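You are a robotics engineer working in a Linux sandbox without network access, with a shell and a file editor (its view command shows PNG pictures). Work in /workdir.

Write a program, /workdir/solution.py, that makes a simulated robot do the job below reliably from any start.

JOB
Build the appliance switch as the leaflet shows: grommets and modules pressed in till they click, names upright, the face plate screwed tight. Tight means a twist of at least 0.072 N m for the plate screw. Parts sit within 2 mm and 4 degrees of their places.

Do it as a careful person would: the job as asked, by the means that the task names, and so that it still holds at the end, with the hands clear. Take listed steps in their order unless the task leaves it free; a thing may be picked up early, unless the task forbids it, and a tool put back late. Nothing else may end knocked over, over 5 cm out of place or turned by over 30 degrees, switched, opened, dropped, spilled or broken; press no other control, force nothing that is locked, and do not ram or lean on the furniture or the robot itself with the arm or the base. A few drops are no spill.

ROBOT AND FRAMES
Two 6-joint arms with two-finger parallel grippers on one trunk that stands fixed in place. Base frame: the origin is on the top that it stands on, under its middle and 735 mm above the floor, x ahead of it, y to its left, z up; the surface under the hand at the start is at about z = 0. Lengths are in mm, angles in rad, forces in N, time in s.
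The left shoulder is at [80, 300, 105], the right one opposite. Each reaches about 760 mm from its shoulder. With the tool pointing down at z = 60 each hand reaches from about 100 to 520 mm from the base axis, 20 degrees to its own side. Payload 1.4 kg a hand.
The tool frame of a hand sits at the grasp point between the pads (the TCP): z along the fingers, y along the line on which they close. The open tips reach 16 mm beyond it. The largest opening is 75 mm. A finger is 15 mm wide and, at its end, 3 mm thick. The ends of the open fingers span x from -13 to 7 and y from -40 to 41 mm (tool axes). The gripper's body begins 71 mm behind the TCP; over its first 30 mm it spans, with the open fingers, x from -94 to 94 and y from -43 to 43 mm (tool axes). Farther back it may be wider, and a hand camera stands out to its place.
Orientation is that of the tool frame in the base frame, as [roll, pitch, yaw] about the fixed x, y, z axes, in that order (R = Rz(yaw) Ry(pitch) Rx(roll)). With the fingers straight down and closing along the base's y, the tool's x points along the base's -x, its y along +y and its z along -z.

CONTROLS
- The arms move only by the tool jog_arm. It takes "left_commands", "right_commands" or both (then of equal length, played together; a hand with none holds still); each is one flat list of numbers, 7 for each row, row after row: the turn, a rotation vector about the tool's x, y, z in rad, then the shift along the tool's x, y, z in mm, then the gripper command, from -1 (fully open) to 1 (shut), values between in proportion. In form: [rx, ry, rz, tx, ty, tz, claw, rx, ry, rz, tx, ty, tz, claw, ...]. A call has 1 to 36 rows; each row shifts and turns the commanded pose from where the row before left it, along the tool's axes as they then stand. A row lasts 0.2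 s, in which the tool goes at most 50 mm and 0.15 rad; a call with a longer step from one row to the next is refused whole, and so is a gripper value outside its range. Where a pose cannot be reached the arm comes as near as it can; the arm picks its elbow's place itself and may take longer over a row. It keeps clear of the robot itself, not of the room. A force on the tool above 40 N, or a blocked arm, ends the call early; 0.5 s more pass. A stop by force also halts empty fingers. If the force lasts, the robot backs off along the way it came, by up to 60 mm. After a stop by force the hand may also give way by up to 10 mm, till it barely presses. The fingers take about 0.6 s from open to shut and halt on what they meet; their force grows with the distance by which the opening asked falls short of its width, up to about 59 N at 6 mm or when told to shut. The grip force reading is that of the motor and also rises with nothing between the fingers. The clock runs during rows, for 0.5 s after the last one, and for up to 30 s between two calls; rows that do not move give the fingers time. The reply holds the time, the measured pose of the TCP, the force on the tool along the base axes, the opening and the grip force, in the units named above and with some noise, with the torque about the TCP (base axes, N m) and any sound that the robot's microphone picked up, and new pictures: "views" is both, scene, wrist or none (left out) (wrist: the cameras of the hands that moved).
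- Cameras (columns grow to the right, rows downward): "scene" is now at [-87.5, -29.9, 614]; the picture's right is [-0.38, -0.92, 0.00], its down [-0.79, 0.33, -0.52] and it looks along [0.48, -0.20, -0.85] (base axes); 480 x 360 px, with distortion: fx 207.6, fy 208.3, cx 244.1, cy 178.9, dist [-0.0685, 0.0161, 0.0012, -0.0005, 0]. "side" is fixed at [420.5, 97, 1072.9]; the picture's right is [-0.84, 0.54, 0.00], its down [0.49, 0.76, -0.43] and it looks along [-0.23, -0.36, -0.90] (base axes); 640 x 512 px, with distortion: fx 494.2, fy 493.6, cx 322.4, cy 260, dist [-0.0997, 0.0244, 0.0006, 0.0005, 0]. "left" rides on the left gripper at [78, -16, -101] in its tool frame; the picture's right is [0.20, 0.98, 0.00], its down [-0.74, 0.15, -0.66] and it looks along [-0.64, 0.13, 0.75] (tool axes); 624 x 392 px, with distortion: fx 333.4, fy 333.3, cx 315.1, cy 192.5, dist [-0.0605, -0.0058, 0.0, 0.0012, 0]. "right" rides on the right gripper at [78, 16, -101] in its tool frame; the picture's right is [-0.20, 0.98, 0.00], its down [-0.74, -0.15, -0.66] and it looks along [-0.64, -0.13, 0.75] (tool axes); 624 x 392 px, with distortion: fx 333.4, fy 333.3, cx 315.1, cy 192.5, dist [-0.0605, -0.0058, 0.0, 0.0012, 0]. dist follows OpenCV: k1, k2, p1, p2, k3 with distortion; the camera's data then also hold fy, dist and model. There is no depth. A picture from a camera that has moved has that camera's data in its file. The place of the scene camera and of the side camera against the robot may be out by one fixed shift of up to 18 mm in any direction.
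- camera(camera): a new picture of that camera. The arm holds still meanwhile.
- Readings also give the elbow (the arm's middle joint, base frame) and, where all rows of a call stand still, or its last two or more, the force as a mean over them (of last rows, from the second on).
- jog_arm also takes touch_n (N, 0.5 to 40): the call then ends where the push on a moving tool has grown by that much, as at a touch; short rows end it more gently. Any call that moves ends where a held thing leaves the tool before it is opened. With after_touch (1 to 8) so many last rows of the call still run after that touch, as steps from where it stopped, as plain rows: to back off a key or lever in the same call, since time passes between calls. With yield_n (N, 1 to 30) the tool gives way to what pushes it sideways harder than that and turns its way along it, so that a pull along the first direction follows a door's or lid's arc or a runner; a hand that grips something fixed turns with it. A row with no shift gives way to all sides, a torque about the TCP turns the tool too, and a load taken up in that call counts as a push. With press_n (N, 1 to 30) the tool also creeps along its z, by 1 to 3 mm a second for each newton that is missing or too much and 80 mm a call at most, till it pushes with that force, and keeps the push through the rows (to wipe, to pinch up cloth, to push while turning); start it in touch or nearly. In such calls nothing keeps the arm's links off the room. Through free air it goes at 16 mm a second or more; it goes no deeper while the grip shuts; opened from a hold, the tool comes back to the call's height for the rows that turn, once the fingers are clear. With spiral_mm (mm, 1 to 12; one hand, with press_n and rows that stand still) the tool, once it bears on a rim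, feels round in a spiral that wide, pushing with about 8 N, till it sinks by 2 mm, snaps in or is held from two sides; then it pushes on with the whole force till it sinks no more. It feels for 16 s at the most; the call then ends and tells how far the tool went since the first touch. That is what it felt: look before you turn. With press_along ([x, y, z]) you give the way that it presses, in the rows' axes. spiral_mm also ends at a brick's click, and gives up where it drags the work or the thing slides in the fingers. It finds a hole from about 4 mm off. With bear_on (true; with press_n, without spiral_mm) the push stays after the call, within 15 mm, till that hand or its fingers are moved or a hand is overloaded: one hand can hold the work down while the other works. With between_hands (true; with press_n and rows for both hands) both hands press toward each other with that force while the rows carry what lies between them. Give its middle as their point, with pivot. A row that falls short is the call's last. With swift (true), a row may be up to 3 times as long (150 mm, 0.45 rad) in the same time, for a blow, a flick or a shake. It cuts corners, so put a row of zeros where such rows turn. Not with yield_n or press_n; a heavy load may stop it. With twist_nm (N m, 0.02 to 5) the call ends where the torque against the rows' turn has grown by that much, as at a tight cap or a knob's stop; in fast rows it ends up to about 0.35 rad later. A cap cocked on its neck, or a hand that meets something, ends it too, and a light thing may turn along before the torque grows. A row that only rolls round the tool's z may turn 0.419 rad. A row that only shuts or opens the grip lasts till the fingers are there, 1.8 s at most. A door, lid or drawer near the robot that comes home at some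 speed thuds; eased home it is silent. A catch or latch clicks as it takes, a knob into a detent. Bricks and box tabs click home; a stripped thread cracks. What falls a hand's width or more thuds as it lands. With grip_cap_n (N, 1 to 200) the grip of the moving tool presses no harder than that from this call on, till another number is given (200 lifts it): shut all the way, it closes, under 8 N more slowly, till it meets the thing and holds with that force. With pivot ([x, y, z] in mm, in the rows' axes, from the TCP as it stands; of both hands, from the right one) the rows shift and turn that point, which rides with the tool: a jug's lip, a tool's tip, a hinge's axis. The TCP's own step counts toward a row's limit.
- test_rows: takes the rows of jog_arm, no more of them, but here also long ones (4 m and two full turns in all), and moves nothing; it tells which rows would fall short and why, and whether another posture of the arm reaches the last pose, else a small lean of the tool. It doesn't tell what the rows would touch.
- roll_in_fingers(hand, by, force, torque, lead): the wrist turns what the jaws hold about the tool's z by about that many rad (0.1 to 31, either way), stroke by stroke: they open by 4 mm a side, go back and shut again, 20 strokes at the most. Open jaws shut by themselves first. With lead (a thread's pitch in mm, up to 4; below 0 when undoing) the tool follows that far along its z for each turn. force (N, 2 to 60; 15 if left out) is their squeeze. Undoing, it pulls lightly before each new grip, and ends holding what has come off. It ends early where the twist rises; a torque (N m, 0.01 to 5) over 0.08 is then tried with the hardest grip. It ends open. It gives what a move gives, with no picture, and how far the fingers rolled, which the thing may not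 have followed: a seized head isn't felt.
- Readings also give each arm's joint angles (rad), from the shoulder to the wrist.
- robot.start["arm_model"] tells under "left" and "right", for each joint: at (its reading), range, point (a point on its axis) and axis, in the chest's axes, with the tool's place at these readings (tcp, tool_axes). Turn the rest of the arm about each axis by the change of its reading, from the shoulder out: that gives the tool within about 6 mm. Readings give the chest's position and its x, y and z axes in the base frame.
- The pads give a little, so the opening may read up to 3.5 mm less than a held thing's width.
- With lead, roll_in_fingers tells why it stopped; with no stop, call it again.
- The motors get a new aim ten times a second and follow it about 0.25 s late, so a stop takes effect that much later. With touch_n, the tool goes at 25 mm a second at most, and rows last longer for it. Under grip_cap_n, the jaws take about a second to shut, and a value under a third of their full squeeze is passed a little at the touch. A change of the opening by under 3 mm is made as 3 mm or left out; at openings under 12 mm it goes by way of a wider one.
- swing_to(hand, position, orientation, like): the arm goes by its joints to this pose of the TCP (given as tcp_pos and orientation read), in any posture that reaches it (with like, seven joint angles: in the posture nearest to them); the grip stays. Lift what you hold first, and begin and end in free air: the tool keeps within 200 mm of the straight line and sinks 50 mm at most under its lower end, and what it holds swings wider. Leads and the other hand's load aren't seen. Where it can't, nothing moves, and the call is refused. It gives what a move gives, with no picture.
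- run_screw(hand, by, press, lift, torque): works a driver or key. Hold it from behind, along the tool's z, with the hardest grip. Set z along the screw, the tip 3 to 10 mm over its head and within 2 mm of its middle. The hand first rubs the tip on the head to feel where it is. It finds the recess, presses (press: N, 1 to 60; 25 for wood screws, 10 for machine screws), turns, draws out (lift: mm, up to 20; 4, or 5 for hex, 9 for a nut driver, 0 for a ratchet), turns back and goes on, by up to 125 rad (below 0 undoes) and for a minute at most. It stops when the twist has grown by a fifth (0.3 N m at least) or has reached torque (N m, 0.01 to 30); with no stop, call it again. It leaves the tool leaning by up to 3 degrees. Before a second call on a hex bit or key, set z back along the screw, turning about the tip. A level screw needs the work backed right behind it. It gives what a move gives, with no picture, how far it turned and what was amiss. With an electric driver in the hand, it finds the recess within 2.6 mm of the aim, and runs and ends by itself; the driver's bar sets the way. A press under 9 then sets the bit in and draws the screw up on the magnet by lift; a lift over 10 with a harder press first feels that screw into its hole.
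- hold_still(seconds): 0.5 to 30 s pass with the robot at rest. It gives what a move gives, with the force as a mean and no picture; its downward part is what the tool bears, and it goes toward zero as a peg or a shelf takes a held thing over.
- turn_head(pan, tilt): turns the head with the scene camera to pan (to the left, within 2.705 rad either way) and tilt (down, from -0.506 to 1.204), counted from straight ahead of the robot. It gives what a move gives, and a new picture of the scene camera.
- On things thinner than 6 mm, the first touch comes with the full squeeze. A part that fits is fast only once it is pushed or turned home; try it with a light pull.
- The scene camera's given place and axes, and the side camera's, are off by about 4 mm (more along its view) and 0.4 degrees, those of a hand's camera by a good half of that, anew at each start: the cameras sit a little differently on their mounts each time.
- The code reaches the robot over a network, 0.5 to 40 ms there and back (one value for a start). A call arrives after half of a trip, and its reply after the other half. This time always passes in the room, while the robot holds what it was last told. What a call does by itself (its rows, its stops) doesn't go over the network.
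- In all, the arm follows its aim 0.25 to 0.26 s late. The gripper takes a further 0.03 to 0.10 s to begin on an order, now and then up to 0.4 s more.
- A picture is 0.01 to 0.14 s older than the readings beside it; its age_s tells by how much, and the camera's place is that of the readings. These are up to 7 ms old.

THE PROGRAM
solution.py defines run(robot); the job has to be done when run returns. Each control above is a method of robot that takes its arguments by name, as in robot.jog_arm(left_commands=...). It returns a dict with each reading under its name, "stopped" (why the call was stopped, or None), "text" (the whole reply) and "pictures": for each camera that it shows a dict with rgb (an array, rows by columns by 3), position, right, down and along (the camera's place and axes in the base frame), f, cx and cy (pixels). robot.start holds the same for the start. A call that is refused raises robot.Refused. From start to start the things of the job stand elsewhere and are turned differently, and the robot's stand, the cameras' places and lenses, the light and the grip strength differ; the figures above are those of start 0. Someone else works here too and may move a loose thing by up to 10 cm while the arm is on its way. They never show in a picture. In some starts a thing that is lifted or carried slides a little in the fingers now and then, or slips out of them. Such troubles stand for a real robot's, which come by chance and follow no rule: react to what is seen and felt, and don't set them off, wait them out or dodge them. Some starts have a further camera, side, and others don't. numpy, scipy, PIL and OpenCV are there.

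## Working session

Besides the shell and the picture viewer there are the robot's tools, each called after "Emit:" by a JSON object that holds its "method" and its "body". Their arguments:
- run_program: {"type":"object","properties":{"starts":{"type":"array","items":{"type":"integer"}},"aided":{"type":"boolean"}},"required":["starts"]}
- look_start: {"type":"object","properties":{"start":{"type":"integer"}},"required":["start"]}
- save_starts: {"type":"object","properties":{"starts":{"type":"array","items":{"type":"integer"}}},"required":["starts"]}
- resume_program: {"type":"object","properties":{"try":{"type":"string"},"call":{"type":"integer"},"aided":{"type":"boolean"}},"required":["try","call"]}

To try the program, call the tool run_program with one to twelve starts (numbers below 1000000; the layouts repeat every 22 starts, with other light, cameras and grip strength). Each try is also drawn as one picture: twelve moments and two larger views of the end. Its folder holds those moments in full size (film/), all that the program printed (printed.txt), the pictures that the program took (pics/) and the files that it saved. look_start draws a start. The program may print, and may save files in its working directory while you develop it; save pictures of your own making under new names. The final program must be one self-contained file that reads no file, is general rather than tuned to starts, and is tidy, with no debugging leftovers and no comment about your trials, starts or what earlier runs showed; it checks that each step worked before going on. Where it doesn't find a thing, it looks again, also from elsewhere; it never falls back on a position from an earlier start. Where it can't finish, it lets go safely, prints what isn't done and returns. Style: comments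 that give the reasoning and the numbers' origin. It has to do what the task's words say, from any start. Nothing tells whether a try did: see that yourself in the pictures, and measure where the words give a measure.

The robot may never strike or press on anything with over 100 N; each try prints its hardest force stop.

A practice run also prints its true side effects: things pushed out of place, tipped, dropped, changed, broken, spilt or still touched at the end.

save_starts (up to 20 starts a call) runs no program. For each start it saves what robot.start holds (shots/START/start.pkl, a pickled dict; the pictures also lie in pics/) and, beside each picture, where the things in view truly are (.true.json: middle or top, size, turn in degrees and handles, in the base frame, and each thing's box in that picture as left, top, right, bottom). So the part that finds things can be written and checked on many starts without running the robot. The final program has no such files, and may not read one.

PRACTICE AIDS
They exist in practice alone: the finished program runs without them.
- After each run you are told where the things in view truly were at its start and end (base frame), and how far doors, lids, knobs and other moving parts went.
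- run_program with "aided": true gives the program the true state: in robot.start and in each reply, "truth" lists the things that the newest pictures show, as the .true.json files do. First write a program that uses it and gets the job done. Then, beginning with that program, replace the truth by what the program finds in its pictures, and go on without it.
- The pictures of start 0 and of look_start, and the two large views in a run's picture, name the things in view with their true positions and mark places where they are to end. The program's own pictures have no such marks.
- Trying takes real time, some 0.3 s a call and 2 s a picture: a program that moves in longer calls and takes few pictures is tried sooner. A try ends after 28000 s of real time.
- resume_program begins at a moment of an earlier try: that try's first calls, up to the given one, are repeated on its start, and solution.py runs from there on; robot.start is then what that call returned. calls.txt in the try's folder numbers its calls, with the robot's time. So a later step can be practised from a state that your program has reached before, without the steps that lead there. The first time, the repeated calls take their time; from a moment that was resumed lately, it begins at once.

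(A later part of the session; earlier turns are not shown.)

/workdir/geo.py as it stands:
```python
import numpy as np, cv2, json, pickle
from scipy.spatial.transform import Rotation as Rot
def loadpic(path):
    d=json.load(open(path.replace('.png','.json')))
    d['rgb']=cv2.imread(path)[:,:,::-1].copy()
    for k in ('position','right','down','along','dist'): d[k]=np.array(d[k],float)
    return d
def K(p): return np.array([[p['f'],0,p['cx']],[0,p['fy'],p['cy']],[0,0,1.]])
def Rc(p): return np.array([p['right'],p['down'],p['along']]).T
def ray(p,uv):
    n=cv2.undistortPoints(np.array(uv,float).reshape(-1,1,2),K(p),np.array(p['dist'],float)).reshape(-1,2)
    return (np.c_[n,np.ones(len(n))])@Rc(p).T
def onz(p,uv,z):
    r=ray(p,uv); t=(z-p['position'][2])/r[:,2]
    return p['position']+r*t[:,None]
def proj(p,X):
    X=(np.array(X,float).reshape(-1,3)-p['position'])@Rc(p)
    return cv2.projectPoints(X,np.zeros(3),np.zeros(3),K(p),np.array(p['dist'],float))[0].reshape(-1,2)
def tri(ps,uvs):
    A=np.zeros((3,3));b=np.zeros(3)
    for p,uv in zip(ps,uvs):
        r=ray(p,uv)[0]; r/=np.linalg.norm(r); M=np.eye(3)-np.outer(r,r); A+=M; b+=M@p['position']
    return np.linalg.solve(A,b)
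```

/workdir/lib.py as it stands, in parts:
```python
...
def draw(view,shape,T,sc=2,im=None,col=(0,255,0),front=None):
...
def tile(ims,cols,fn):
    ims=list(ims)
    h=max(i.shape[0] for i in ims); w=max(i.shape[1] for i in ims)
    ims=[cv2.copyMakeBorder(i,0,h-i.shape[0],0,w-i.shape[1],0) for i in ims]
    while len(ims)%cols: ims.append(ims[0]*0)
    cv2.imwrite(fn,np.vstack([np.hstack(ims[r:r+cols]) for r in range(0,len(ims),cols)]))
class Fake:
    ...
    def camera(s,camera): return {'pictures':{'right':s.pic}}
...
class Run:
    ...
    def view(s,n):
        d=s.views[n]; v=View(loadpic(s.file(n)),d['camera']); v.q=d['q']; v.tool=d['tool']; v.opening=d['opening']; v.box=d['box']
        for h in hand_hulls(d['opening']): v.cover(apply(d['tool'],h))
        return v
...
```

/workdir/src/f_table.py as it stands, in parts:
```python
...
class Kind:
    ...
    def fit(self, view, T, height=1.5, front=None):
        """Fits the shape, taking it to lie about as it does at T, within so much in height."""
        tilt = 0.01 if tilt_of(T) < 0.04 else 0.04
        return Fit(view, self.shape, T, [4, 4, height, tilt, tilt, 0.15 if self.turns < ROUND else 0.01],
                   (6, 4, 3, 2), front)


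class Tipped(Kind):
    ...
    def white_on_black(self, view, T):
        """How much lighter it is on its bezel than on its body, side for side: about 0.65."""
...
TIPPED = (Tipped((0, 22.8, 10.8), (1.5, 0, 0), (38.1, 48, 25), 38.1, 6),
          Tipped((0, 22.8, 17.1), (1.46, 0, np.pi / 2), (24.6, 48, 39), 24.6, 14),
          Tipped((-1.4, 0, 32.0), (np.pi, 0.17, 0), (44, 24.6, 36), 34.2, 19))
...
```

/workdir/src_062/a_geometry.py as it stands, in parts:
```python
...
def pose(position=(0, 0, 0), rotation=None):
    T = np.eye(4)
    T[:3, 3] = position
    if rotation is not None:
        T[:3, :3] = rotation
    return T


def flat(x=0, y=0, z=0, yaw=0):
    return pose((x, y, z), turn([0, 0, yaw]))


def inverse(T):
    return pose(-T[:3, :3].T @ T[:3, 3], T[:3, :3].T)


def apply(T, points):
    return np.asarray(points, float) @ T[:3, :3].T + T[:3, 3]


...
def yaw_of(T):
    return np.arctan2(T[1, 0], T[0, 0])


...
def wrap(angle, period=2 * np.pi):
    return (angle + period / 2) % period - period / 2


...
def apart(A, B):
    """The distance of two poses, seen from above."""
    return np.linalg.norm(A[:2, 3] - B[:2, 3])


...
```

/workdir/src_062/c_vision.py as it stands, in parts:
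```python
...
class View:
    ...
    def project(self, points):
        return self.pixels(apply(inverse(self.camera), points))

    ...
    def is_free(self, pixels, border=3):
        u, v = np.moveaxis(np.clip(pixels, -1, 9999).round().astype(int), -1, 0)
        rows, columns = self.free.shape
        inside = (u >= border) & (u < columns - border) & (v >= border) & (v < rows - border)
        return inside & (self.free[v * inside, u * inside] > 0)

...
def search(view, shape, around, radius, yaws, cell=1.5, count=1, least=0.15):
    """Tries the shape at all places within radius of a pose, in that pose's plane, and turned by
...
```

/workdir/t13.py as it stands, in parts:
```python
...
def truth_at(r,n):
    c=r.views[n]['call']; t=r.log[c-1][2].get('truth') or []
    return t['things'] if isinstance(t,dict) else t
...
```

```bash
cd /workdir; for s in 140 141 143 145 148 149; do echo "=== $s"; grep -v "^      \|  scan\| done" runs/063_start$s/notes.txt | cut -c1-190 | grep -B7 -A2 '!!' | grep -v "test drop" | head -60; done
```

```text
=== 140
[38 v16 78s]   confirm module 0.96/1.0 [ 1.3 -0.7  0.9 -5.8  0.   8.6] [0.7  0.56 0.04]
[39 v16 78s]   plan_grasp [ 148. -367.    1.] yaw -84 z [ 0. -0. -1.] aside 0 open 52 room 22.8
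[41 v17 80s]   confirm module 0.86/1.0 [-0.1  0.9  0.5 -9.4  4.7 -5. ] [0.82 0.64 0.04]
[48 v18 86s]   confirm module 0.84/1.0 [-0.6 -0.6 -0.1 -8.1 -1.5 -3.8] [0.88 0.7  0.03]
[49 v18 88s]   shut_on 37.00 58.30 held [-4.2  0.  35.9] off 1.07
[52 v19 90s]   find_held 0.83 n1 [-0.1  0.5  0.   1.4 -8.1  4.2] 37.00
[54 v19 94s]   DROP 0.19 [ 212. -368.   84.] 0.37 0.00
[56 v19 96s]   sits False 0.86/1.0 [-0.1  0.9  0.5 -9.4  4.7 -5. ]
[68 v25 128s]   seek 1 [ 137.  -340.1   -2.1] -171 [('boiling', [151.0, -346.0, 12.0], -80.0, 86)]
--
[159 v29 159s]   down at [  74. -499.    0.] tilt 0.00 tool z [ 0.28  0.03 -0.96] room 3.4
[166 v29 176s]   sits False 0.93/0.6 [  0.    0.3   1.1 -14.7  -6.5 -16.8]
[178 v35 206s]   seek 1 [  74.8 -500.9    0.5] 95 [('boiling', [79.0, -498.0, 12.0], -175.0, 86)]
[178 v35 206s]   plan_grasp [  75. -501.    1.] yaw -175 z [ 0.    0.48 -0.88] aside 0 open 52 room 3.5
[181 v36 217s]   confirm fallen module 0.79/1.0 [-0.6 -0.8  0.3  2.9 -0.7 -5.7] 
[182 v36 217s]   plan_grasp [  71. -498.    1.] yaw -175 z [ 0.    0.56 -0.83] aside 0 open 52 room 3.3
[184 v37 218s]   confirm fallen module 0.90/1.0 [  2.5  -0.3   1.3   1.5 -12.2  -0.7] 
[188 v38 222s]   !! confirm the fallen module is not where it was seen
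[201 v43 248s]   seek 1 [  70.5 -499.     0.3] 94 [('boiling', [79.0, -498.0, 12.0], -175.0, 86)]
[203 v43 248s]   plan_grasp [  70. -499.    0.] yaw -176 z [ 0.    0.48 -0.88] aside 0 open 52 room 3.3
--
[258 v58 343s]   confirm module 0.98/1.0 [ 1.5  1.3  1.2 -9.4  0.5  6.8] [0.67 0.3  0.06]
[258 v58 343s]   plan_grasp [ 241. -572.    2.] yaw -62 z [ 0. -0. -1.] aside 0 open 52 room 24.3
[260 v59 345s]   confirm module 0.87/1.0 [ -0.6   0.4   1.  -10.5   3.6  -1.7] [0.75 0.33 0.07]
[263 v60 347s]   confirm module 0.88/1.0 [ -0.3  -0.2  -0.5   8.1   4.1 -10.5] [0.76 0.33 0.04]
[264 v60 349s]   shut_on 37.10 57.20 held [-0.5  0.  37. ] off -0.47
[267 v61 351s]   find_held 0.91 n1 [-0.4 -0.1 -0.1 12.2 -3.8 -4.9] 37.10
[269 v61 355s]   DROP 0.40 [ 313. -440.   89.] -0.52 -0.60
[271 v61 358s]   sits False 0.91/0.8 [-0.3 -0.6 -0.1 12.5  2.4 -5. ]
[287 v69 396s]   seek 1 [ 413.  -461.8   -0. ] -87 [('hob', [432.0, -459.0, 12.0], -177.0, 86)]
--
[341 v85 494s]   confirm module 0.79/1.0 [ -0.   -0.1   0.3 -12.2   4.2  -1.7] [0.34 0.22 0.48]
[345 v86 498s]   confirm module 0.84/1.0 [ -0.5  -0.    1.6 -13.9   1.   -4.1] [0.32 0.21 0.47]
[350 v87 501s]   confirm module 0.86/1.0 [ -0.4   0.   -1.  -13.8  -1.3   2.5] [0.31 0.2  0.47]
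[354 v88 504s]   confirm module 0.82/1.0 [  0.2   0.9   1.1 -11.6   2.9  -2. ] [0.31 0.21 0.44]
[355 v88 506s]   shut_on 37.10 58.20 held [ 0.2  0.  36.6] off -0.07
[358 v89 508s]   find_held 0.84 n1 [-0.1 -0.3 -0.6  3.7 -7.1 -1. ] 37.10
[360 v89 513s]   DROP 0.05 [ 286. -435.   89.] 0.54 0.00
[362 v89 516s]   sits False 0.86/1.0 [ -0.4   0.   -1.  -13.8  -1.3   2.5]
[378 v97 554s]   seek 0 [ 375.9 -514.5    1.3] 143 []
--
[400 v102 594s]   plan_grasp [ 387. -583.    3.] yaw -97 z [ 0. -0. -1.] aside 0 open 52 room 25.0
[402 v103 595s]   confirm module 0.79/1.0 [ -1.4  -1.1   1.9 -13.2   3.1  -4.3] [0.1  0.09 0.09]
[409 v104 601s]   confirm module 0.84/1.0 [ -0.6   0.5  -1.  -14.   -0.    3.8] [0.1  0.1  0.09]
[415 v105 606s]   confirm module 0.81/1.0 [  0.2  -0.3  -0.  -16.    0.2  -2.4] [0.1  0.1  0.11]
[416 v105 608s]   shut_on 36.90 58.00 held [ 0.3 -0.  38.3] off 0.44
[419 v106 610s]   find_held 0.91 n1 [-0.2  0.5 -0.5 11.1 -4.3  0.3] 36.90
[421 v106 615s]   DROP 0.25 [ 271. -456.   88.] 0.67 0.00
[423 v106 618s]   sits False 0.91/0.8 [-0.3  0.2 -0.5 10.5 -5.5  0.3]
[439 v114 655s]   seek 1 [ 357.2 -455.7   -1.7] -17 [('freezer', [370.0, -446.0, 12.0], 73.0, 86)]
=== 141
[41 v17 88s]   confirm module 1.00/1.0 [-0.5  0.6  1.5 -4.4  9.1  8.8] [0.65 0.51 0.07]
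[43 v17 88s]   plan_grasp [ 144. -387.    1.] yaw -82 z [-0.   0.1 -1. ] aside 0 open 52 room 22.3
[45 v18 90s]   confirm module 1.00/1.0 [-0.3  0.3  0.3 -4.5  9.6 -6. ] [0.77 0.61 0.06]
[48 v19 92s]   confirm module 0.98/1.0 [-0.2 -1.7 -0.6 -0.6  2.4  0.1] [0.75 0.6  0.06]
[49 v19 93s]   shut_on 37.10 54.30 held [-6.4  0.  36.6] off 1.05
[52 v20 95s]   find_held 0.98 n1 [ -0.1  -0.    0.2 -12.   -7.7  -0.6] 37.10
[54 v20 100s]   DROP 0.54 [ 316. -368.   91.] -0.48 -0.60
[56 v20 103s]   sits False 1.00/1.0 [-0.3  0.3  0.3 -4.5  9.6 -6. ]
[93 v38 208s]   !! seek no module is to be found
[94 v38 210s]   sits False 0.55/1.0 [ -0.2   0.7   1.1  10.1   5.3 -79.3]
[106 v44 244s]   seek 1 [ 488.7 -428.2   -1.7] 96 [('boiling', [475.0, -437.0, 12.0], -175.0, 86)]
--
[206 v71 416s]   confirm module 0.98/1.0 [ -0.7   0.5   0.6 -13.1   6.1   1. ] [0.9  0.43 0.14]
[206 v71 416s]   plan_grasp [ 188. -581.    2.] yaw -112 z [ 0. -0. -1.] aside 0 open 52 room 13.6
[208 v72 417s]   confirm module 0.90/1.0 [ -1.4   0.1   0.6 -11.1   9.8  -2.8] [0.8  0.38 0.1 ]
[211 v73 420s]   confirm module 0.98/1.0 [-0.5 -0.2 -0.8  0.5  2.3 -1.6] [0.79 0.38 0.08]
[212 v73 421s]   shut_on 37.10 53.80 held [-0.6  0.  38.1] off -0.06
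[215 v74 423s]   find_held 0.98 n1 [-0.2 -0.  -0.1  1.  -6.8  2.7] 37.10
[217 v74 427s]   DROP 0.42 [ 299. -417.   86.] 0.54 0.00
[219 v74 430s]   sits False 0.98/1.0 [-0.5 -0.2 -0.8  0.5  2.3 -1.6]
[235 v82 471s]   seek 1 [ 351.2 -500.4   -0. ] -22 [('hob', [349.0, -497.0, 12.0], 67.0, 86)]
--
[309 v102 612s]   confirm module 1.00/1.0 [ 0.3 -0.1  1.6 -9.3  3.2  7.4] [0.36 0.25 0.48]
[309 v102 612s]   plan_grasp [ 282. -464.   -0.] yaw -101 z [ 0. -0. -1.] aside 0 open 52 room 21.9
[311 v103 613s]   confirm module 0.92/1.0 [ -0.4  -0.6   0.8 -14.6   6.   -1.4] [0.35 0.25 0.48]
[315 v104 617s]   confirm module 0.90/1.0 [ -0.   -0.3   0.1 -14.9   0.6  -0.5] [0.32 0.22 0.46]
[316 v104 618s]   shut_on 37.10 53.60 held [-0.2  0.  38. ] off 1.81
[319 v105 620s]   find_held 0.98 n1 [-0.  -0.2 -0.1  5.5 -9.6 -2.2] 37.10
[321 v105 625s]   DROP 0.39 [ 305. -435.   91.] -0.67 0.00
[323 v105 628s]   sits False 0.98/0.8 [ -0.4  -0.3  -0.1   3.6 -10.5  -2.1]
[339 v113 668s]   seek 2 [ 277.  -440.3    0.3] -100 [('wine', [281.0, -446.0, 19.0], -101.0, 83)]
--
[396 v128 764s]   confirm module 0.87/1.0 [  0.4   0.7   1.1 -13.7  -5.9  -1.9] [0.19 0.18 0.17]
[396 v128 764s]   plan_grasp [ 302. -581.    2.] yaw -60 z [ 0.   -0.48 -0.88] aside 0 open 52 room 7.6
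[398 v129 766s]   confirm module 0.87/1.0 [-0.1  2.   1.1  6.5  1.8 19.8] [0.27 0.25 0.24]
[401 v130 768s]   confirm module 0.84/1.0 [ -0.3  -0.9  -0.2  -1.    7.6 -20. ] [0.31 0.3  0.28]
[402 v130 769s]   shut_on 37.40 53.80 held [10.3  0.  35.5] off -0.08
[405 v131 771s]   find_held 0.86 n1 [-0.3  1.5  0.7  9.3  6.   3. ] 37.30
[407 v131 776s]   DROP 0.41 [ 289. -427.   87.] 0.47 0.00
[409 v131 779s]   sits False 0.87/1.0 [-0.1  2.   1.1  6.5  1.8 19.8]
[425 v139 818s]   seek 1 [ 376.1 -432.9   -0.3] 17 [('freezer', [370.0, -430.0, 12.0], 106.0, 86)]
=== 143
[40 v17 88s]   confirm module 0.89/1.0 [-1.5 -0.9  0.5 -9.8  2.  -1.6] [0.71 0.56 0.07]
[40 v17 88s]   plan_grasp [ 183. -470.    1.] yaw -78 z [ 0. -0. -1.] aside 0 open 52 room 21.2
[42 v18 90s]   confirm module 0.81/1.0 [  0.3  -0.   -0.4 -12.    5.   -3.8] [0.9  0.72 0.08]
[45 v19 92s]   confirm module 0.79/1.0 [ -0.2   0.    0.5 -12.8   3.1  -0.8] [0.88 0.71 0.06]
[46 v19 94s]   shut_on 37.10 57.00 held [-1.1  0.  36.7] off 0.71
[49 v20 96s]   find_held 0.75 n46 [-0.6 -0.2 -0.7 13.8 -3.6 -2.4] 37.10
[51 v20 100s]   DROP 0.35 [ 290. -431.   84.] 0.74 0.60
[53 v20 102s]   sits False 0.43/0.8 [ -0.7   0.6   3.9 -60.6 -12.7   3.6]
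[61 v24 124s]   seek 1 [ 302.6 -482.    -0.1] -59 [('boiling', [306.0, -476.0, 12.0], 31.0, 86)]
--
[273 v84 527s]   confirm module 0.93/1.0 [  1.2   0.9   0.8 -13.5  -0.3  11.5] [0.77 0.34 0.11]
[273 v84 527s]   plan_grasp [ 257. -579.    2.] yaw -85 z [ 0. -0. -1.] aside 0 open 52 room 24.4
[275 v85 529s]   confirm module 0.81/1.0 [ -0.1  -0.   -0.4 -15.1   5.1  -5.6] [0.87 0.41 0.12]
[278 v86 532s]   confirm module 0.77/1.0 [ -0.3  -0.2  -0.  -12.5   0.4  -0.6] [0.8  0.37 0.07]
[279 v86 533s]   shut_on 37.10 56.60 held [-1.1  0.  36.3] off 0.66
[282 v87 535s]   find_held 0.73 n46 [-0.3 -0.4 -0.3  4.7 -5.8 -2.9] 37.10
[284 v87 540s]   DROP 0.12 [ 234. -499.   55.] 0.46 0.60
[286 v87 543s]   sits False 0.36/0.9 [ 0.1 -1.5 -1.7 52.8 19.2  1.8]
[323 v105 635s]   !! seek no module is to be found
[324 v105 638s]   sits False 0.55/1.0 [  -0.8   -0.2    1.5   -0.5    0.4 -101.1]
[361 v123 735s]   !! seek no module is to be found
[362 v123 738s]   sits False 0.61/1.0 [ 0.   0.2 -0.5 15.7 18.5 55.6]
[399 v141 835s]   !! seek no module is to be found
[400 v141 837s] GIVEN UP hob module: given up
=== 145
[39 v16 82s]   confirm module 1.00/1.0 [-0.2 -0.9  0.9 -8.3  3.4 -3.5] [0.7  0.56 0.07]
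[40 v16 82s]   plan_grasp [ 180. -372.    1.] yaw -88 z [ 0. -0. -1.] aside 0 open 52 room 22.7
[42 v17 83s]   confirm module 0.98/1.0 [  0.3   0.5   0.7 -11.7   4.7   4.6] [0.85 0.68 0.08]
[47 v18 88s]   confirm module 0.92/1.0 [ -0.3   0.1  -0.1 -11.3  -1.4   0.3] [0.78 0.62 0.05]
[48 v18 89s]   shut_on 37.10 52.10 held [-1.5  0.  37.3] off 0.60
[51 v19 91s]   find_held 0.89 n1 [ -0.4   0.4   0.1 -15.    0.    6. ] 37.10
[53 v19 96s]   DROP 0.16 [ 237. -400.   91.] -0.72 0.00
[55 v19 99s]   sits False 0.98/1.0 [  0.3   0.5   0.7 -11.7   4.7   4.6]
[75 v29 155s]   seek 3 [ 138.8 -487.    -0.8] -9 [('boiling', [143.0, -487.0, 16.0], 79.0, 171)]
[75 v29 155s]   plan_grasp [ 139. -487.   -1.] yaw -99 z [-0.    0.25 -0.97] aside 0 open 48 room 7.7
[77 v30 160s]   confirm fallen module 0.90/1.0 [ -1.1  -0.1   1.1 -11.8  37.2 -45.5] 
[77 v30 160s]   plan_grasp [ 136. -485.    0.] yaw -102 z [-0.    0.25 -0.97] aside 0 open 48 room 8.6
[79 v31 161s]   confirm fallen module 0.90/1.0 [  0.2  -0.2   0.  -16.5  36.5  -2.3] 
[82 v32 164s]   confirm fallen module 0.89/1.0 [ -0.3  -0.2   0.5 -21.   41.    3.4] 
[84 v32 166s]   !! shut_on the fingers shut to 36.1 mm, which is no fallen module
[87 v32 169s]   seek 3 [ 136.4 -485.7    0.8] -12 [('boiling', [143.0, -487.0, 16.0], 79.0, 171)]
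[87 v32 169s]   plan_grasp [ 136. -486.    1.] yaw -102 z [-0.    0.25 -0.97] aside 0 open 48 room 8.8
--
[175 v58 322s]   confirm module 0.98/1.0 [ -0.5  -0.8   1.5 -12.8   8.4   2.5] [0.91 0.43 0.12]
[175 v58 322s]   plan_grasp [ 134. -546.    4.] yaw -100 z [ 0. -0. -1.] aside 0 open 52 room 15.7
[177 v59 324s]   confirm module 0.96/1.0 [ -0.5   0.3   0.6 -13.5  10.5  -3.2] [0.78 0.36 0.08]
[180 v60 326s]   confirm module 0.90/1.0 [-0.2 -0.3 -0.3 -5.8  5.1  1.9] [0.79 0.35 0.07]
[181 v60 328s]   shut_on 37.20 52.00 held [-1.2  0.  36.7] off 0.76
[184 v61 330s]   find_held 0.98 n1 [-0.5  0.3  0.5 -6.5  3.1  2.7] 37.20
[186 v61 334s]   DROP 0.42 [ 285. -464.   88.] -0.50 0.00
[188 v61 337s]   sits False 0.98/0.8 [-0.3  0.5  0.5 -5.9  4.2  2.8]
[204 v69 375s]   seek 1 [ 280.5 -478.7   -0.2] 118 [('hob', [278.0, -483.0, 12.0], -153.0, 86)]
--
[271 v87 479s]   confirm module 0.92/1.0 [  2.4   0.4   1.7 -13.7   8.7   8.3] [0.38 0.27 0.52]
[271 v87 479s]   plan_grasp [ 236. -493.    2.] yaw -127 z [ 0. -0. -1.] aside 0 open 52 room 3.6
[273 v88 481s]   confirm module 0.98/1.0 [ -0.2   0.2   0.5 -17.7   9.4   1.4] [0.34 0.24 0.47]
[277 v89 484s]   confirm module 0.94/1.0 [ -1.   -0.9   0.  -18.    6.3  -5.8] [0.32 0.22 0.46]
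[278 v89 486s]   shut_on 37.10 52.00 held [-1.   0.  37.9] off -0.60
[281 v90 488s]   find_held 0.96 n1 [  0.1   0.4  -0.1  -4.8 -17.1   0.6] 37.10
[283 v90 492s]   DROP 0.39 [ 307. -433.   89.] 0.65 -0.60
[285 v90 496s]   sits False 0.98/1.0 [ -0.2   0.2   0.5 -17.7   9.4   1.4]
[301 v98 535s]   seek 1 [ 250.7 -443.2    0.4] -158 [('wine', [256.0, -451.0, 12.0], 112.0, 86)]
--
[348 v109 606s]   plan_grasp [ 292. -583.    3.] yaw -74 z [ 0. -0. -1.] aside 0 open 52 room 24.4
[350 v110 608s]   confirm module 0.92/1.0 [ -1.7  -0.9   0.7 -17.1   1.6  -4.4] [0.13 0.12 0.12]
[357 v111 615s]   confirm module 0.90/1.0 [  0.1   0.5   0.4 -15.2   0.2  -0.9] [0.11 0.11 0.11]
[359 v112 616s]   confirm module 0.92/1.0 [ -0.5   0.3  -0.7 -13.1   1.7  -0.7] [0.11 0.11 0.11]
[360 v112 617s]   shut_on 37.10 51.80 held [ 1.3  0.  37.2] off 0.72
[363 v113 619s]   find_held 0.96 n1 [-0.4 -0.2  0.2  4.  -0.2  0.2] 37.10
[365 v113 624s]   DROP 0.24 [ 261. -466.   69.] 0.41 0.00
[367 v113 626s]   sits False 0.96/0.8 [-0.3 -0.4  0.2  3.9  0.8  0.2]
[404 v131 719s]   !! seek no module is to be found
[405 v131 721s]   sits False 0.54/0.8 [ 1.5  0.4 -1.1 22.6 -6.6 48.7]
[442 v149 818s]   !! seek no module is to be found
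[443 v149 820s]   sits False 0.69/1.0 [ 1.2 -0.  -0.3 13.5 15.6 53.8]
[480 v167 918s]   !! seek no module is to be found
[481 v167 921s] GIVEN UP freezer module: given up
=== 148
[39 v16 83s]   confirm module 0.96/1.0 [ 0.4  0.1  1.2 -0.4  2.6  1.8] [0.61 0.46 0.04]
[40 v16 83s]   plan_grasp [ 183. -402.    0.] yaw -67 z [ 0. -0. -1.] aside 0 open 52 room 22.4
[42 v17 85s]   confirm module 0.91/1.0 [0.7 0.7 0.  4.2 9.8 3.2] [0.86 0.67 0.04]
[45 v18 87s]   confirm module 0.97/1.0 [-0.6 -0.   0.  12.3 10.7 -6.2] [0.85 0.67 0.04]
[46 v18 89s]   shut_on 37.00 59.10 held [-2.4  0.  37.4] off -1.24
[49 v19 91s]   find_held 0.96 n1 [-0.3  0.2 -0.  18.5 -0.5 -8.8] 37.00
[51 v19 95s]   DROP 0.54 [ 299. -366.   86.] 0.53 0.00
[53 v19 98s]   sits False 0.97/1.0 [-0.6 -0.   0.  12.3 10.7 -6.2]
[67 v26 135s]   seek 1 [ 406.2 -489.5   -2.1] 17 [('boiling', [405.0, -483.0, 12.0], 106.0, 86)]
--
[176 v53 324s]   confirm module 0.98/1.0 [-1.   0.6  1.   5.7  9.5 13.6] [0.59 0.26 0.06]
[176 v53 324s]   plan_grasp [ 175. -494.    1.] yaw -54 z [ 0. -0. -1.] aside 0 open 52 room 22.6
[178 v54 325s]   confirm module 0.92/1.0 [-0.1  0.1  0.2  5.  13.5 -1.2] [0.78 0.35 0.06]
[181 v55 328s]   confirm module 0.97/1.0 [-0.1  0.4  0.3 10.  14.4 -3.2] [0.82 0.38 0.07]
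[182 v55 329s]   shut_on 37.00 59.00 held [-0.9  0.  36.1] off -0.02
[185 v56 331s]   find_held 0.93 n1 [-0.5  0.1  0.6 13.4  7.   4. ] 37.00
[187 v56 336s]   DROP 0.16 [ 239. -457.   90.] 0.55 -0.60
[189 v56 339s]   sits False 0.97/1.0 [-0.1  0.4  0.3 10.  14.4 -3.2]
[193 v58 345s]   seek 1 [  65.3 -488.5   -0.2] -147 [('hob', [73.0, -493.0, 12.0], -58.0, 86)]
--
[252 v72 429s]   confirm module 1.00/1.0 [ 1.2  1.1  0.6 -5.9  2.2  4.9] [0.38 0.27 0.5 ]
[252 v72 429s]   plan_grasp [ 326. -477.    0.] yaw -113 z [ 0. -0. -1.] aside 0 open 52 room 10.8
[254 v73 431s]   confirm module 0.93/1.0 [-0.3  0.   0.5 -8.3  7.2 -0.3] [0.33 0.23 0.45]
[259 v74 435s]   confirm module 0.88/1.0 [ -0.6  -0.7   0.6 -11.6  -0.3  -4.9] [0.32 0.21 0.44]
[260 v74 437s]   shut_on 37.00 58.20 held [-0.7 -0.  37.5] off -0.20
[263 v75 439s]   find_held 0.80 n1 [ -0.2  -0.1   0.  -11.8  -2.8  -1.2] 37.00
[265 v75 443s]   DROP 0.43 [ 334. -395.   90.] 0.35 -0.60
[267 v75 446s]   sits False 0.93/1.0 [-0.3  0.   0.5 -8.3  7.2 -0.3]
[283 v83 488s]   seek 1 [ 279.5 -444.5   -1.7] 106 [('wine', [275.0, -446.0, 12.0], 16.0, 86)]
--
[343 v99 576s]   plan_grasp [ 381. -558.    1.] yaw -91 z [ 0.08 -0.   -1.  ] aside 0 open 52 room 4.1
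[345 v100 578s]   confirm module 0.94/1.0 [  0.1   0.3   0.3 -10.   -0.3   2.8] [0.13 0.12 0.12]
[349 v101 582s]   confirm module 0.92/1.0 [  0.    0.1   0.7 -13.4  -1.3  -1.3] [0.11 0.11 0.09]
[354 v102 585s]   confirm module 0.90/1.0 [ -0.1  -0.    0.1 -12.7  -2.5   1.6] [0.11 0.11 0.1 ]
[355 v102 587s]   shut_on 37.00 58.90 held [ 0.1 -0.  37.3] off -2.77
[358 v103 589s]   find_held 0.91 n1 [-1.9 -0.2 -0.7  9.6 53.1 23. ] 37.30
[360 v103 594s]   DROP 0.10 [ 292. -475.   64.] -0.38 -0.60
[362 v103 597s]   sits False 0.92/1.0 [  0.    0.1   0.7 -13.4  -1.3  -1.3]
[378 v111 637s]   seek 1 [ 348.4 -424.7   -2.5] 92 [('freezer', [344.0, -426.0, 13.0], -141.0, 86)]
[378 v111 637s]   plan_grasp [ 348. -425.   -2.] yaw 2 z [ 0. -0. -1.] aside 0 open 47 room 3.5
[380 v112 645s]   !! confirm the fallen module is not where it was seen
[385 v113 654s]   seek 1 [ 347.9 -426.    -1.7] 92 [('freezer', [344.0, -426.0, 13.0], -141.0, 86)]
[385 v113 654s]   plan_grasp [ 348. -426.   -2.] yaw 2 z [ 0. -0. -1.] aside 0 open 47 room 4.3
[387 v114 661s]   confirm fallen module 0.69/1.0 [ 2.2  2.2  1.3  4.9 -6.6 -3.8] 
[387 v114 661s]   plan_grasp [ 350. -424.   -0.] yaw 1 z [ 0. -0. -1.] aside 0 open 47 room 4.4
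[389 v115 663s]   !! confirm the fallen module is not where it was seen
[394 v116 671s]   seek 1 [ 348.1 -425.8   -2.6] 92 [('freezer', [344.0, -426.0, 13.0], -141.0, 86)]
[394 v116 671s]   plan_grasp [ 348. -426.   -3.] yaw 2 z [ 0. -0. -1.] aside 0 open 47 room 3.4
[396 v117 678s]   !! confirm the fallen module is not where it was seen
[399 v117 682s] GIVEN UP freezer module: given up
=== 149
[38 v16 78s]   confirm module 0.98/1.0 [  0.1  -1.4   0.8 -11.8   4.2  -4.2] [0.88 0.7  0.05]
[39 v16 78s]   plan_grasp [ 173. -377.    1.] yaw -100 z [ 0. -0. -1.] aside 0 open 52 room 13.1
[41 v17 80s]   confirm module 0.94/1.0 [  0.4   0.8   0.6 -13.2   4.1   0.7] [0.84 0.68 0.04]
[44 v18 82s]   confirm module 0.87/1.0 [ -0.5   0.1   0.1 -14.5   1.6   4. ] [0.83 0.66 0.02]
[45 v18 84s]   shut_on 37.00 49.90 held [-0.5  0.  37.5] off 1.69
[48 v19 86s]   find_held 0.89 n1 [  0.1   0.1   0.6 -17.6 -13.4   0.8] 37.00
[50 v19 90s]   DROP 0.30 [ 242. -402.   88.] -0.52 0.00
[52 v19 93s]   sits False 0.94/1.0 [  0.4   0.8   0.6 -13.2   4.1   0.7]
[83 v34 179s]   seek 0 [ 135.4 -104.7   -1.2] -10 [('boiling', [236.0, -355.0, 20.0], 0.0, 83)]
[83 v34 179s]   plan_grasp [ 135. -105.   -1.] yaw 80 z [ 0.  0. -1.] aside 0 open 52 room 20.8
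[85 v35 184s]   !! confirm from close by, the module lies the other way round
[88 v35 187s]   seek 0 [134.4 -88.8  -5.6] 170 [('boiling', [236.0, -355.0, 20.0], 0.0, 83)]
[88 v35 187s]   plan_grasp [134. -89.  -6.] yaw 80 z [ 0. -0. -1.] aside 0 open 52 room 16.4
[90 v36 189s]   !! confirm the module is not where it was seen
[118 v48 262s]   seek 0 [ 134.9 -103.6   -1.5] -9 [('boiling', [236.0, -355.0, 20.0], 0.0, 83)]
[118 v48 262s]   plan_grasp [ 135. -104.   -1.] yaw 81 z [ 0.  0. -1.] aside 0 open 52 room 20.5
[120 v49 267s]   !! confirm the module is not where it was seen
[123 v49 270s] GIVEN UP tap module: given up
```

```bash
cd /workdir && grep -v "^      \|  scan" runs/063_start143/notes.txt | cut -c1-190 | sed -n 10,75p; cat runs/059_start142/printed.txt; grep -v "^      \|  scan" runs/063_start142/notes.txt | cut -c1-190; cat > t126.py <<'E'
from lib import *
from t13 import truth_at
ims=[]
for d,ns,ki in [('143',range(88,106),2),('148',range(104,116),0),('149',range(20,34),1),('141',range(21,39),0)]:
  r=Run('063_start'+d); cnt=0
  for n in ns:
    v=r.view(n)
    for x in truth_at(r,n):
        if 'module' in x['name'] and x['tilt']>30 and x['centre'][2]<40:
            c=apply(v.box@inverse(flat(355,-295)),x['centre']); k=TIPPED[ki]
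            if not v.is_free(v.project(c)[None],15)[0]: continue
            G=[T for _,T in search(v,k.shape,flat(*c[:2]),20,k.yaws,k.cell,2,0)]+[flat(c[0]+dx,c[1]+dy,0,np.radians(x['yaw'])+j*np.pi/2)@pose((0,-6*(ki<2),0)) for j in range(4) for dx in(-4,0,4) for dy in(-4,0,4)]
            f=max((k.fit(v,T,2) for T in G),key=lambda f:f.match+k.white_on_black(v,f.pose)); dist=np.linalg.norm(c-v.camera[:3,3]); sc=round(dist/70)
            s=f'{d} v{n} m{f.match:.2f}/{f.shown:.1f} w{k.white_on_black(v,f.pose):.2f} z{f.pose[2,3]:.1f}'; ahead=apply(v.camera,(0,-30,250))
            S=search(v,k.shape,flat(*ahead[:2]),190,k.yaws,k.cell,20)
            print(s,[(i,round(float(s),2),round(apart(T,f.pose)),round(np.degrees(wrap(yaw_of(T)-yaw_of(f.pose))))) for i,(s,T) in enumerate(S) if apart(T,f.pose)<25])
            cnt+=1
            if cnt>5: continue
            im=draw(v,k.shape,f.pose,sc); p=v.project(c)*sc; im=cv2.getRectSubPix(im,(340,300),(round(p[0]),round(p[1])))
            cv2.putText(im,s,(5,20),0,.55,(0,0,255),2); ims.append(im)
tile(ims,5,'v/a.png')
E
python t126.py
```

```text
[46 v19 94s]   shut_on 37.10 57.00 held [-1.1  0.  36.7] off 0.71
[49 v20 96s]   find_held 0.75 n46 [-0.6 -0.2 -0.7 13.8 -3.6 -2.4] 37.10
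[49 v20 96s]   pick done
[51 v20 100s]   DROP 0.35 [ 290. -431.   84.] 0.74 0.60
[52 v20 101s]   !! line_up test drop
[53 v20 102s]   sits False 0.43/0.8 [ -0.7   0.6   3.9 -60.6 -12.7   3.6]
[61 v24 124s]   seek 1 [ 302.6 -482.    -0.1] -59 [('boiling', [306.0, -476.0, 12.0], 31.0, 86)]
[61 v24 124s]   plan_grasp [ 303. -482.   -0.] yaw 31 z [ 0.08 -0.25 -0.97] aside 0 open 47 room -2.9
[63 v25 136s]   confirm fallen module 0.88/1.0 [  0.4  -0.   -0.6 -11.1  -2.5   2.4] 
[63 v25 136s]   plan_grasp [ 303. -482.   -1.] yaw 31 z [-0.   -0.48 -0.88] aside 0 open 47 room -3.2
[65 v26 140s]   confirm fallen module 0.95/1.0 [-1.5  1.1  2.6 -0.2 -3.4  1.8] 
[72 v27 154s]   confirm fallen module 0.93/0.8 [  0.9  -0.4  -3.4   1.4   1.8 -13.4] 
[78 v28 166s]   confirm fallen module 0.84/1.0 [ 0.1  0.3 -2.5  7.5 -5.9 -0.3] 
[84 v29 176s]   confirm fallen module 0.89/0.9 [ 0.8 -0.6  0.6  9.1 -3.9  9.5] 
[85 v29 178s]   shut_on 36.80 56.40 held [-34.8  -0.   13. ] off -10.11
[89 v29 184s]   down at [  74. -500.    0.] tilt 0.00 tool z [ 0.64  0.04 -0.77] room 16.2
[97 v29 207s]   put_back done
[97 v29 207s]   sits False 0.93/0.8 [  0.9  -0.4  -3.4   1.4   1.8 -13.4]
[111 v36 242s]   seek 1 [ 262.1 -458.4    0.1] 22 [('oven', [278.0, -527.0, 12.0], -78.0, 86), ('boiling', [73.0, -496.0, 12.0], 179.0, 86), ('wine', [257.0, -449.0, 12.0], -68.0, 86)]
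[111 v36 242s]   plan_grasp [ 262. -458.    0.] yaw -68 z [-0.    0.25 -0.97] aside 0 open 52 room 3.0
[113 v37 246s]   confirm fallen module 0.76/1.0 [-0.4  0.2  0.6 -5.1  2.  -4.3] 
[113 v37 246s]   plan_grasp [ 261. -457.    1.] yaw -68 z [-0.    0.25 -0.97] aside 0 open 52 room 4.9
[115 v38 247s]   confirm fallen module 0.72/1.0 [ 0.5 -0.1  0.1 -0.5 -6.1  7.4] 
[118 v39 250s]   confirm fallen module 0.78/1.0 [ 0.1 -0.4 -0.3 -0.8 -6.9  4.8] 
[119 v39 252s]   shut_on 37.10 57.00 held [-3.3  0.  20.8] off -0.45
[122 v40 254s]   find_held 0.77 n46 [ 0.   0.2  0.3  3.7  4.5 14. ] 37.10
[122 v40 254s]   pick done
[122 v40 254s]   down at [  82. -605.    0.] tilt 0.00 tool z [-0.25 -0.01 -0.97] room 4.0
[129 v40 270s]   put_back done
[129 v40 270s]   sits False 0.58/0.7 [  0.4  -1.    1.4 -59.3 -19.8   4.5]
[143 v47 303s]   seek 1 [ 276.6 -524.2    0.5] -169 [('oven', [278.0, -527.0, 12.0], -78.0, 86), ('boiling', [73.0, -496.0, 12.0], 179.0, 86), ('wine', [73.0, -604.0, 12.0], 4.0, 86)]
[143 v47 303s]   plan_grasp [ 277. -524.    0.] yaw -79 z [ 0.    0.2  -0.98] aside 0 open 52 room 3.7
[145 v48 307s]   confirm fallen module 0.79/1.0 [ 1.2  0.4  0.2 -9.6  4.4 -4.6] 
[145 v48 307s]   plan_grasp [ 278. -524.    1.] yaw -79 z [ 0.    0.3  -0.96] aside 0 open 52 room 4.0
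[147 v49 308s]   confirm fallen module 0.78/1.0 [ 0.2 -0.5  0.6 -8.8 -0.7 -1.5] 
[151 v50 312s]   confirm fallen module 0.85/1.0 [-0.2 -0.6  0.1 14.4 13.6  0.3] 
[152 v50 313s]   shut_on 37.40 56.40 held [ 0.2 -0.  22.2] off 0.20
[155 v51 315s]   find_held 0.90 n1 [  0.3  -0.3   0.1 -31.5 -13.8   1.5] 37.40
[155 v51 315s]   pick done
[156 v51 315s]   down at [ 145. -519.   22.] tilt 1.15 tool z [-0.31 -0.66 -0.68] room 14.1
[164 v51 334s]   put_back done
[164 v51 334s]   sits False 0.90/0.6 [-0.2 -0.   0.1 28.3 19.5  1.6]
[174 v56 360s]   seek 1 [  80.1 -497.    -0.6] 88 [('boiling', [73.0, -496.0, 12.0], 179.0, 86), ('wine', [73.0, -604.0, 12.0], 4.0, 86)]
[179 v56 360s]   plan_grasp [  80. -497.   -1.] yaw -2 z [-0.    0.25 -0.97] aside 0 open 52 room 3.6
[181 v57 367s]   confirm fallen module 0.78/1.0 [ 1.2 -0.2  2.3  1.1 -2.   3.6] 
[183 v57 367s]   plan_grasp [  81. -497.    2.] yaw -1 z [-0.    0.48 -0.88] aside 0 open 52 room 3.7
[185 v58 369s]   confirm fallen module 0.90/1.0 [ 0.1  0.7  1.   1.3  3.2 -1.9] 
[188 v59 372s]   confirm fallen module 0.89/0.9 [-0.2  0.1  0.  -0.9  1.1  1.9] 
[189 v59 373s]   shut_on 37.10 57.10 held [-3.4 -0.  19.5] off -0.90
[192 v60 375s]   find_held 0.93 n1 [-0.3  0.8 -0.7 16.9  5.1 16.6] 37.10
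[192 v60 375s]   pick done
[193 v60 375s]   down at [  74. -500.   22.] tilt 1.15 tool z [ 0.47 -0.39 -0.79] room 19.3
[200 v60 392s]   put_back done
[200 v60 392s]   sits False 0.93/0.7 [-0.6 -0.2 -0.7 -4.7 17.1 16.6]
[214 v67 425s]   seek 1 [  79.9 -605.     1.3] 94 [('wine', [73.0, -604.0, 12.0], 4.0, 86)]
[214 v67 425s]   plan_grasp [  80. -605.    1.] yaw -176 z [ 0.    0.39 -0.92] aside 0 open 52 room 4.8
[216 v68 433s]   confirm fallen module 0.88/1.0 [  0.1  -0.6  -0.2  -9.9  -4.2 -14.3] 
[216 v68 433s]   plan_grasp [  75. -606.    1.] yaw -177 z [ 0.    0.39 -0.92] aside 0 open 52 room 4.6
[218 v69 434s]   confirm fallen module 0.74/1.0 [  0.3   0.4   0.7  -7.4 -12.4  -1.1] 
[221 v70 437s]   confirm fallen module 0.89/1.0 [  2.2   0.1   1.6  -2.8 -13.5  -5.4] 
[227 v71 442s]   confirm fallen module 0.94/1.0 [ -0.5   0.4  -0.2  -1.9 -15.5  -1.3] 
[228 v71 443s]   shut_on 37.10 57.10 held [ 5.2 -0.  20.6] off -0.62
[231 v72 445s]   find_held 0.97 n1 [  0.2   0.2  -0.1 -18.6  -4.9  -3.6] 37.10
[231 v72 445s]   pick done
[231 v72 445s]   down at [  82. -605.   22.] tilt 1.15 tool z [ 0.66  0.04 -0.75] room 17.4
[238 v72 461s]   put_back done
The switch is built.
[20 v7 39s]   calibrate off [  0.    -4.39  11.52  11.35  23.09 -27.12] box [ 350.3 -299.4    0.     0.     0.    -1.6] mount [ 1.1 -1.3 -4.5 -4.2 -3.   3. ] 9
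[36 v15 77s]   survey 
[36 v15 77s] == tap module call 36
[36 v15 77s]   seek 0 [ 178.4 -425.3    0.3] -19 []
[37 v15 77s]   plan_grasp [ 178. -425.    0.] yaw -109 z [ 0. -0. -1.] aside 0 open 52 room 22.0
[39 v16 80s]   !! confirm the module is not where it was seen
[42 v16 83s]   seek 0 [ 163.3 -371.7    0.4] -21 []
[43 v16 83s]   plan_grasp [ 163. -372.    0.] yaw -111 z [ 0. -0. -1.] aside 0 open 52 room 22.4
[45 v17 85s]   !! confirm the module is not where it was seen
[48 v17 88s]   seek 0 [ 154.1 -332.7    0.3] -29 []
[261 v17 88s]   plan_grasp [ 154. -333.    0.] yaw -119 z [-0.08  0.25 -0.97] aside 13 open 75 room 17.4
[263 v18 108s]   confirm module 0.97/1.0 [-1.1  1.3  0.5 -5.8  0.8 -3.9] [0.85 0.68 0.11]
[903 v18 108s]   !! plan_grasp the module is out of reach
[906 v18 171s]   seek 0 [ 152.9 -331.4    0.7] -30 []
[1546 v18 171s]   !! plan_grasp the module is out of reach
[1547 v18 229s] GIVEN UP tap module: given up
143 v88 m0.60/1.0 w0.60 z-3.0 [(0, 0.73, 1, -179)]
143 v89 m0.66/1.0 w0.49 z-4.0 [(0, 0.67, 1, -2), (13, 0.39, 18, 68)]
143 v90 m0.75/1.0 w0.52 z-3.2 [(2, 0.59, 0, 176), (3, 0.57, 9, -174)]
143 v91 m0.60/1.0 w0.61 z-1.3 [(0, 0.68, 1, 5)]
143 v92 m0.62/1.0 w0.55 z-2.2 [(1, 0.66, 1, 5), (15, 0.39, 22, 175)]
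143 v96 m0.91/1.0 w0.39 z1.1 [(2, 0.62, 2, -6)]
143 v98 m0.74/0.8 w0.60 z0.4 [(8, 0.44, 4, -166)]
143 v99 m0.75/1.0 w0.53 z0.5 [(0, 0.7, 1, -6)]
148 v104 m0.84/1.0 w0.64 z0.8 [(0, 0.81, 1, -1), (6, 0.44, 18, -180), (8, 0.43, 23, -91)]
148 v105 m0.81/0.5 w0.51 z1.5 [(0, 0.55, 1, -1)]
148 v106 m0.83/1.0 w0.67 z-1.1 [(0, 0.89, 2, -1), (4, 0.5, 18, 180)]
148 v107 m0.86/0.8 w0.62 z-2.3 [(0, 0.76, 1, -1), (5, 0.49, 16, -172)]
148 v109 m0.80/1.0 w0.65 z-0.8 [(0, 0.76, 2, -1), (9, 0.41, 19, 180), (10, 0.4, 19, 180)]
148 v112 m0.61/1.0 w0.69 z0.4 [(0, 0.83, 1, 0), (2, 0.53, 17, 172), (6, 0.43, 25, -91)]
148 v113 m0.84/0.8 w0.62 z-2.9 [(0, 0.75, 1, -1), (5, 0.49, 15, -172)]
148 v114 m0.63/1.0 w0.69 z-0.0 [(0, 0.83, 1, 0), (2, 0.53, 18, 173), (10, 0.41, 25, -91), (17, 0.37, 13, 0)]
148 v115 m0.57/1.0 w0.57 z1.7 [(0, 0.82, 1, -1), (1, 0.56, 16, 171), (15, 0.38, 13, -1), (18, 0.37, 17, 180)]
149 v20 m0.66/0.9 w0.80 z-2.0 [(2, 0.59, 7, 178), (7, 0.53, 14, -4)]
149 v21 m0.74/0.7 w0.86 z-0.8 [(0, 0.74, 7, 180), (4, 0.57, 14, 2)]
149 v22 m0.75/1.0 w0.65 z2.3 [(0, 0.68, 1, -6), (8, 0.48, 20, 177), (10, 0.47, 18, -90)]
149 v28 m0.66/1.0 w0.65 z-3.0 [(0, 0.59, 5, -4), (8, 0.45, 21, 178)]
149 v29 m0.70/1.0 w0.67 z-1.3 [(0, 0.76, 1, -1), (17, 0.43, 21, -160)]
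149 v33 m0.74/1.0 w0.89 z-1.1 [(0, 0.66, 7, -175), (1, 0.6, 11, 2), (13, 0.42, 22, 175), (15, 0.38, 21, 101)]
141 v22 m0.82/1.0 w0.69 z-1.8 [(0, 0.8, 2, -6), (16, 0.43, 17, -177)]
141 v23 m0.84/1.0 w0.68 z-3.5 [(0, 0.75, 5, 4), (1, 0.56, 21, -4), (6, 0.47, 14, 4)]
141 v24 m0.72/0.5 w0.73 z1.0 [(3, 0.5, 1, 2)]
141 v26 m0.83/1.0 w0.68 z-1.5 [(0, 0.83, 3, 2), (18, 0.41, 14, 2), (19, 0.4, 19, 92)]
141 v32 m0.78/1.0 w0.69 z-4.7 []
```

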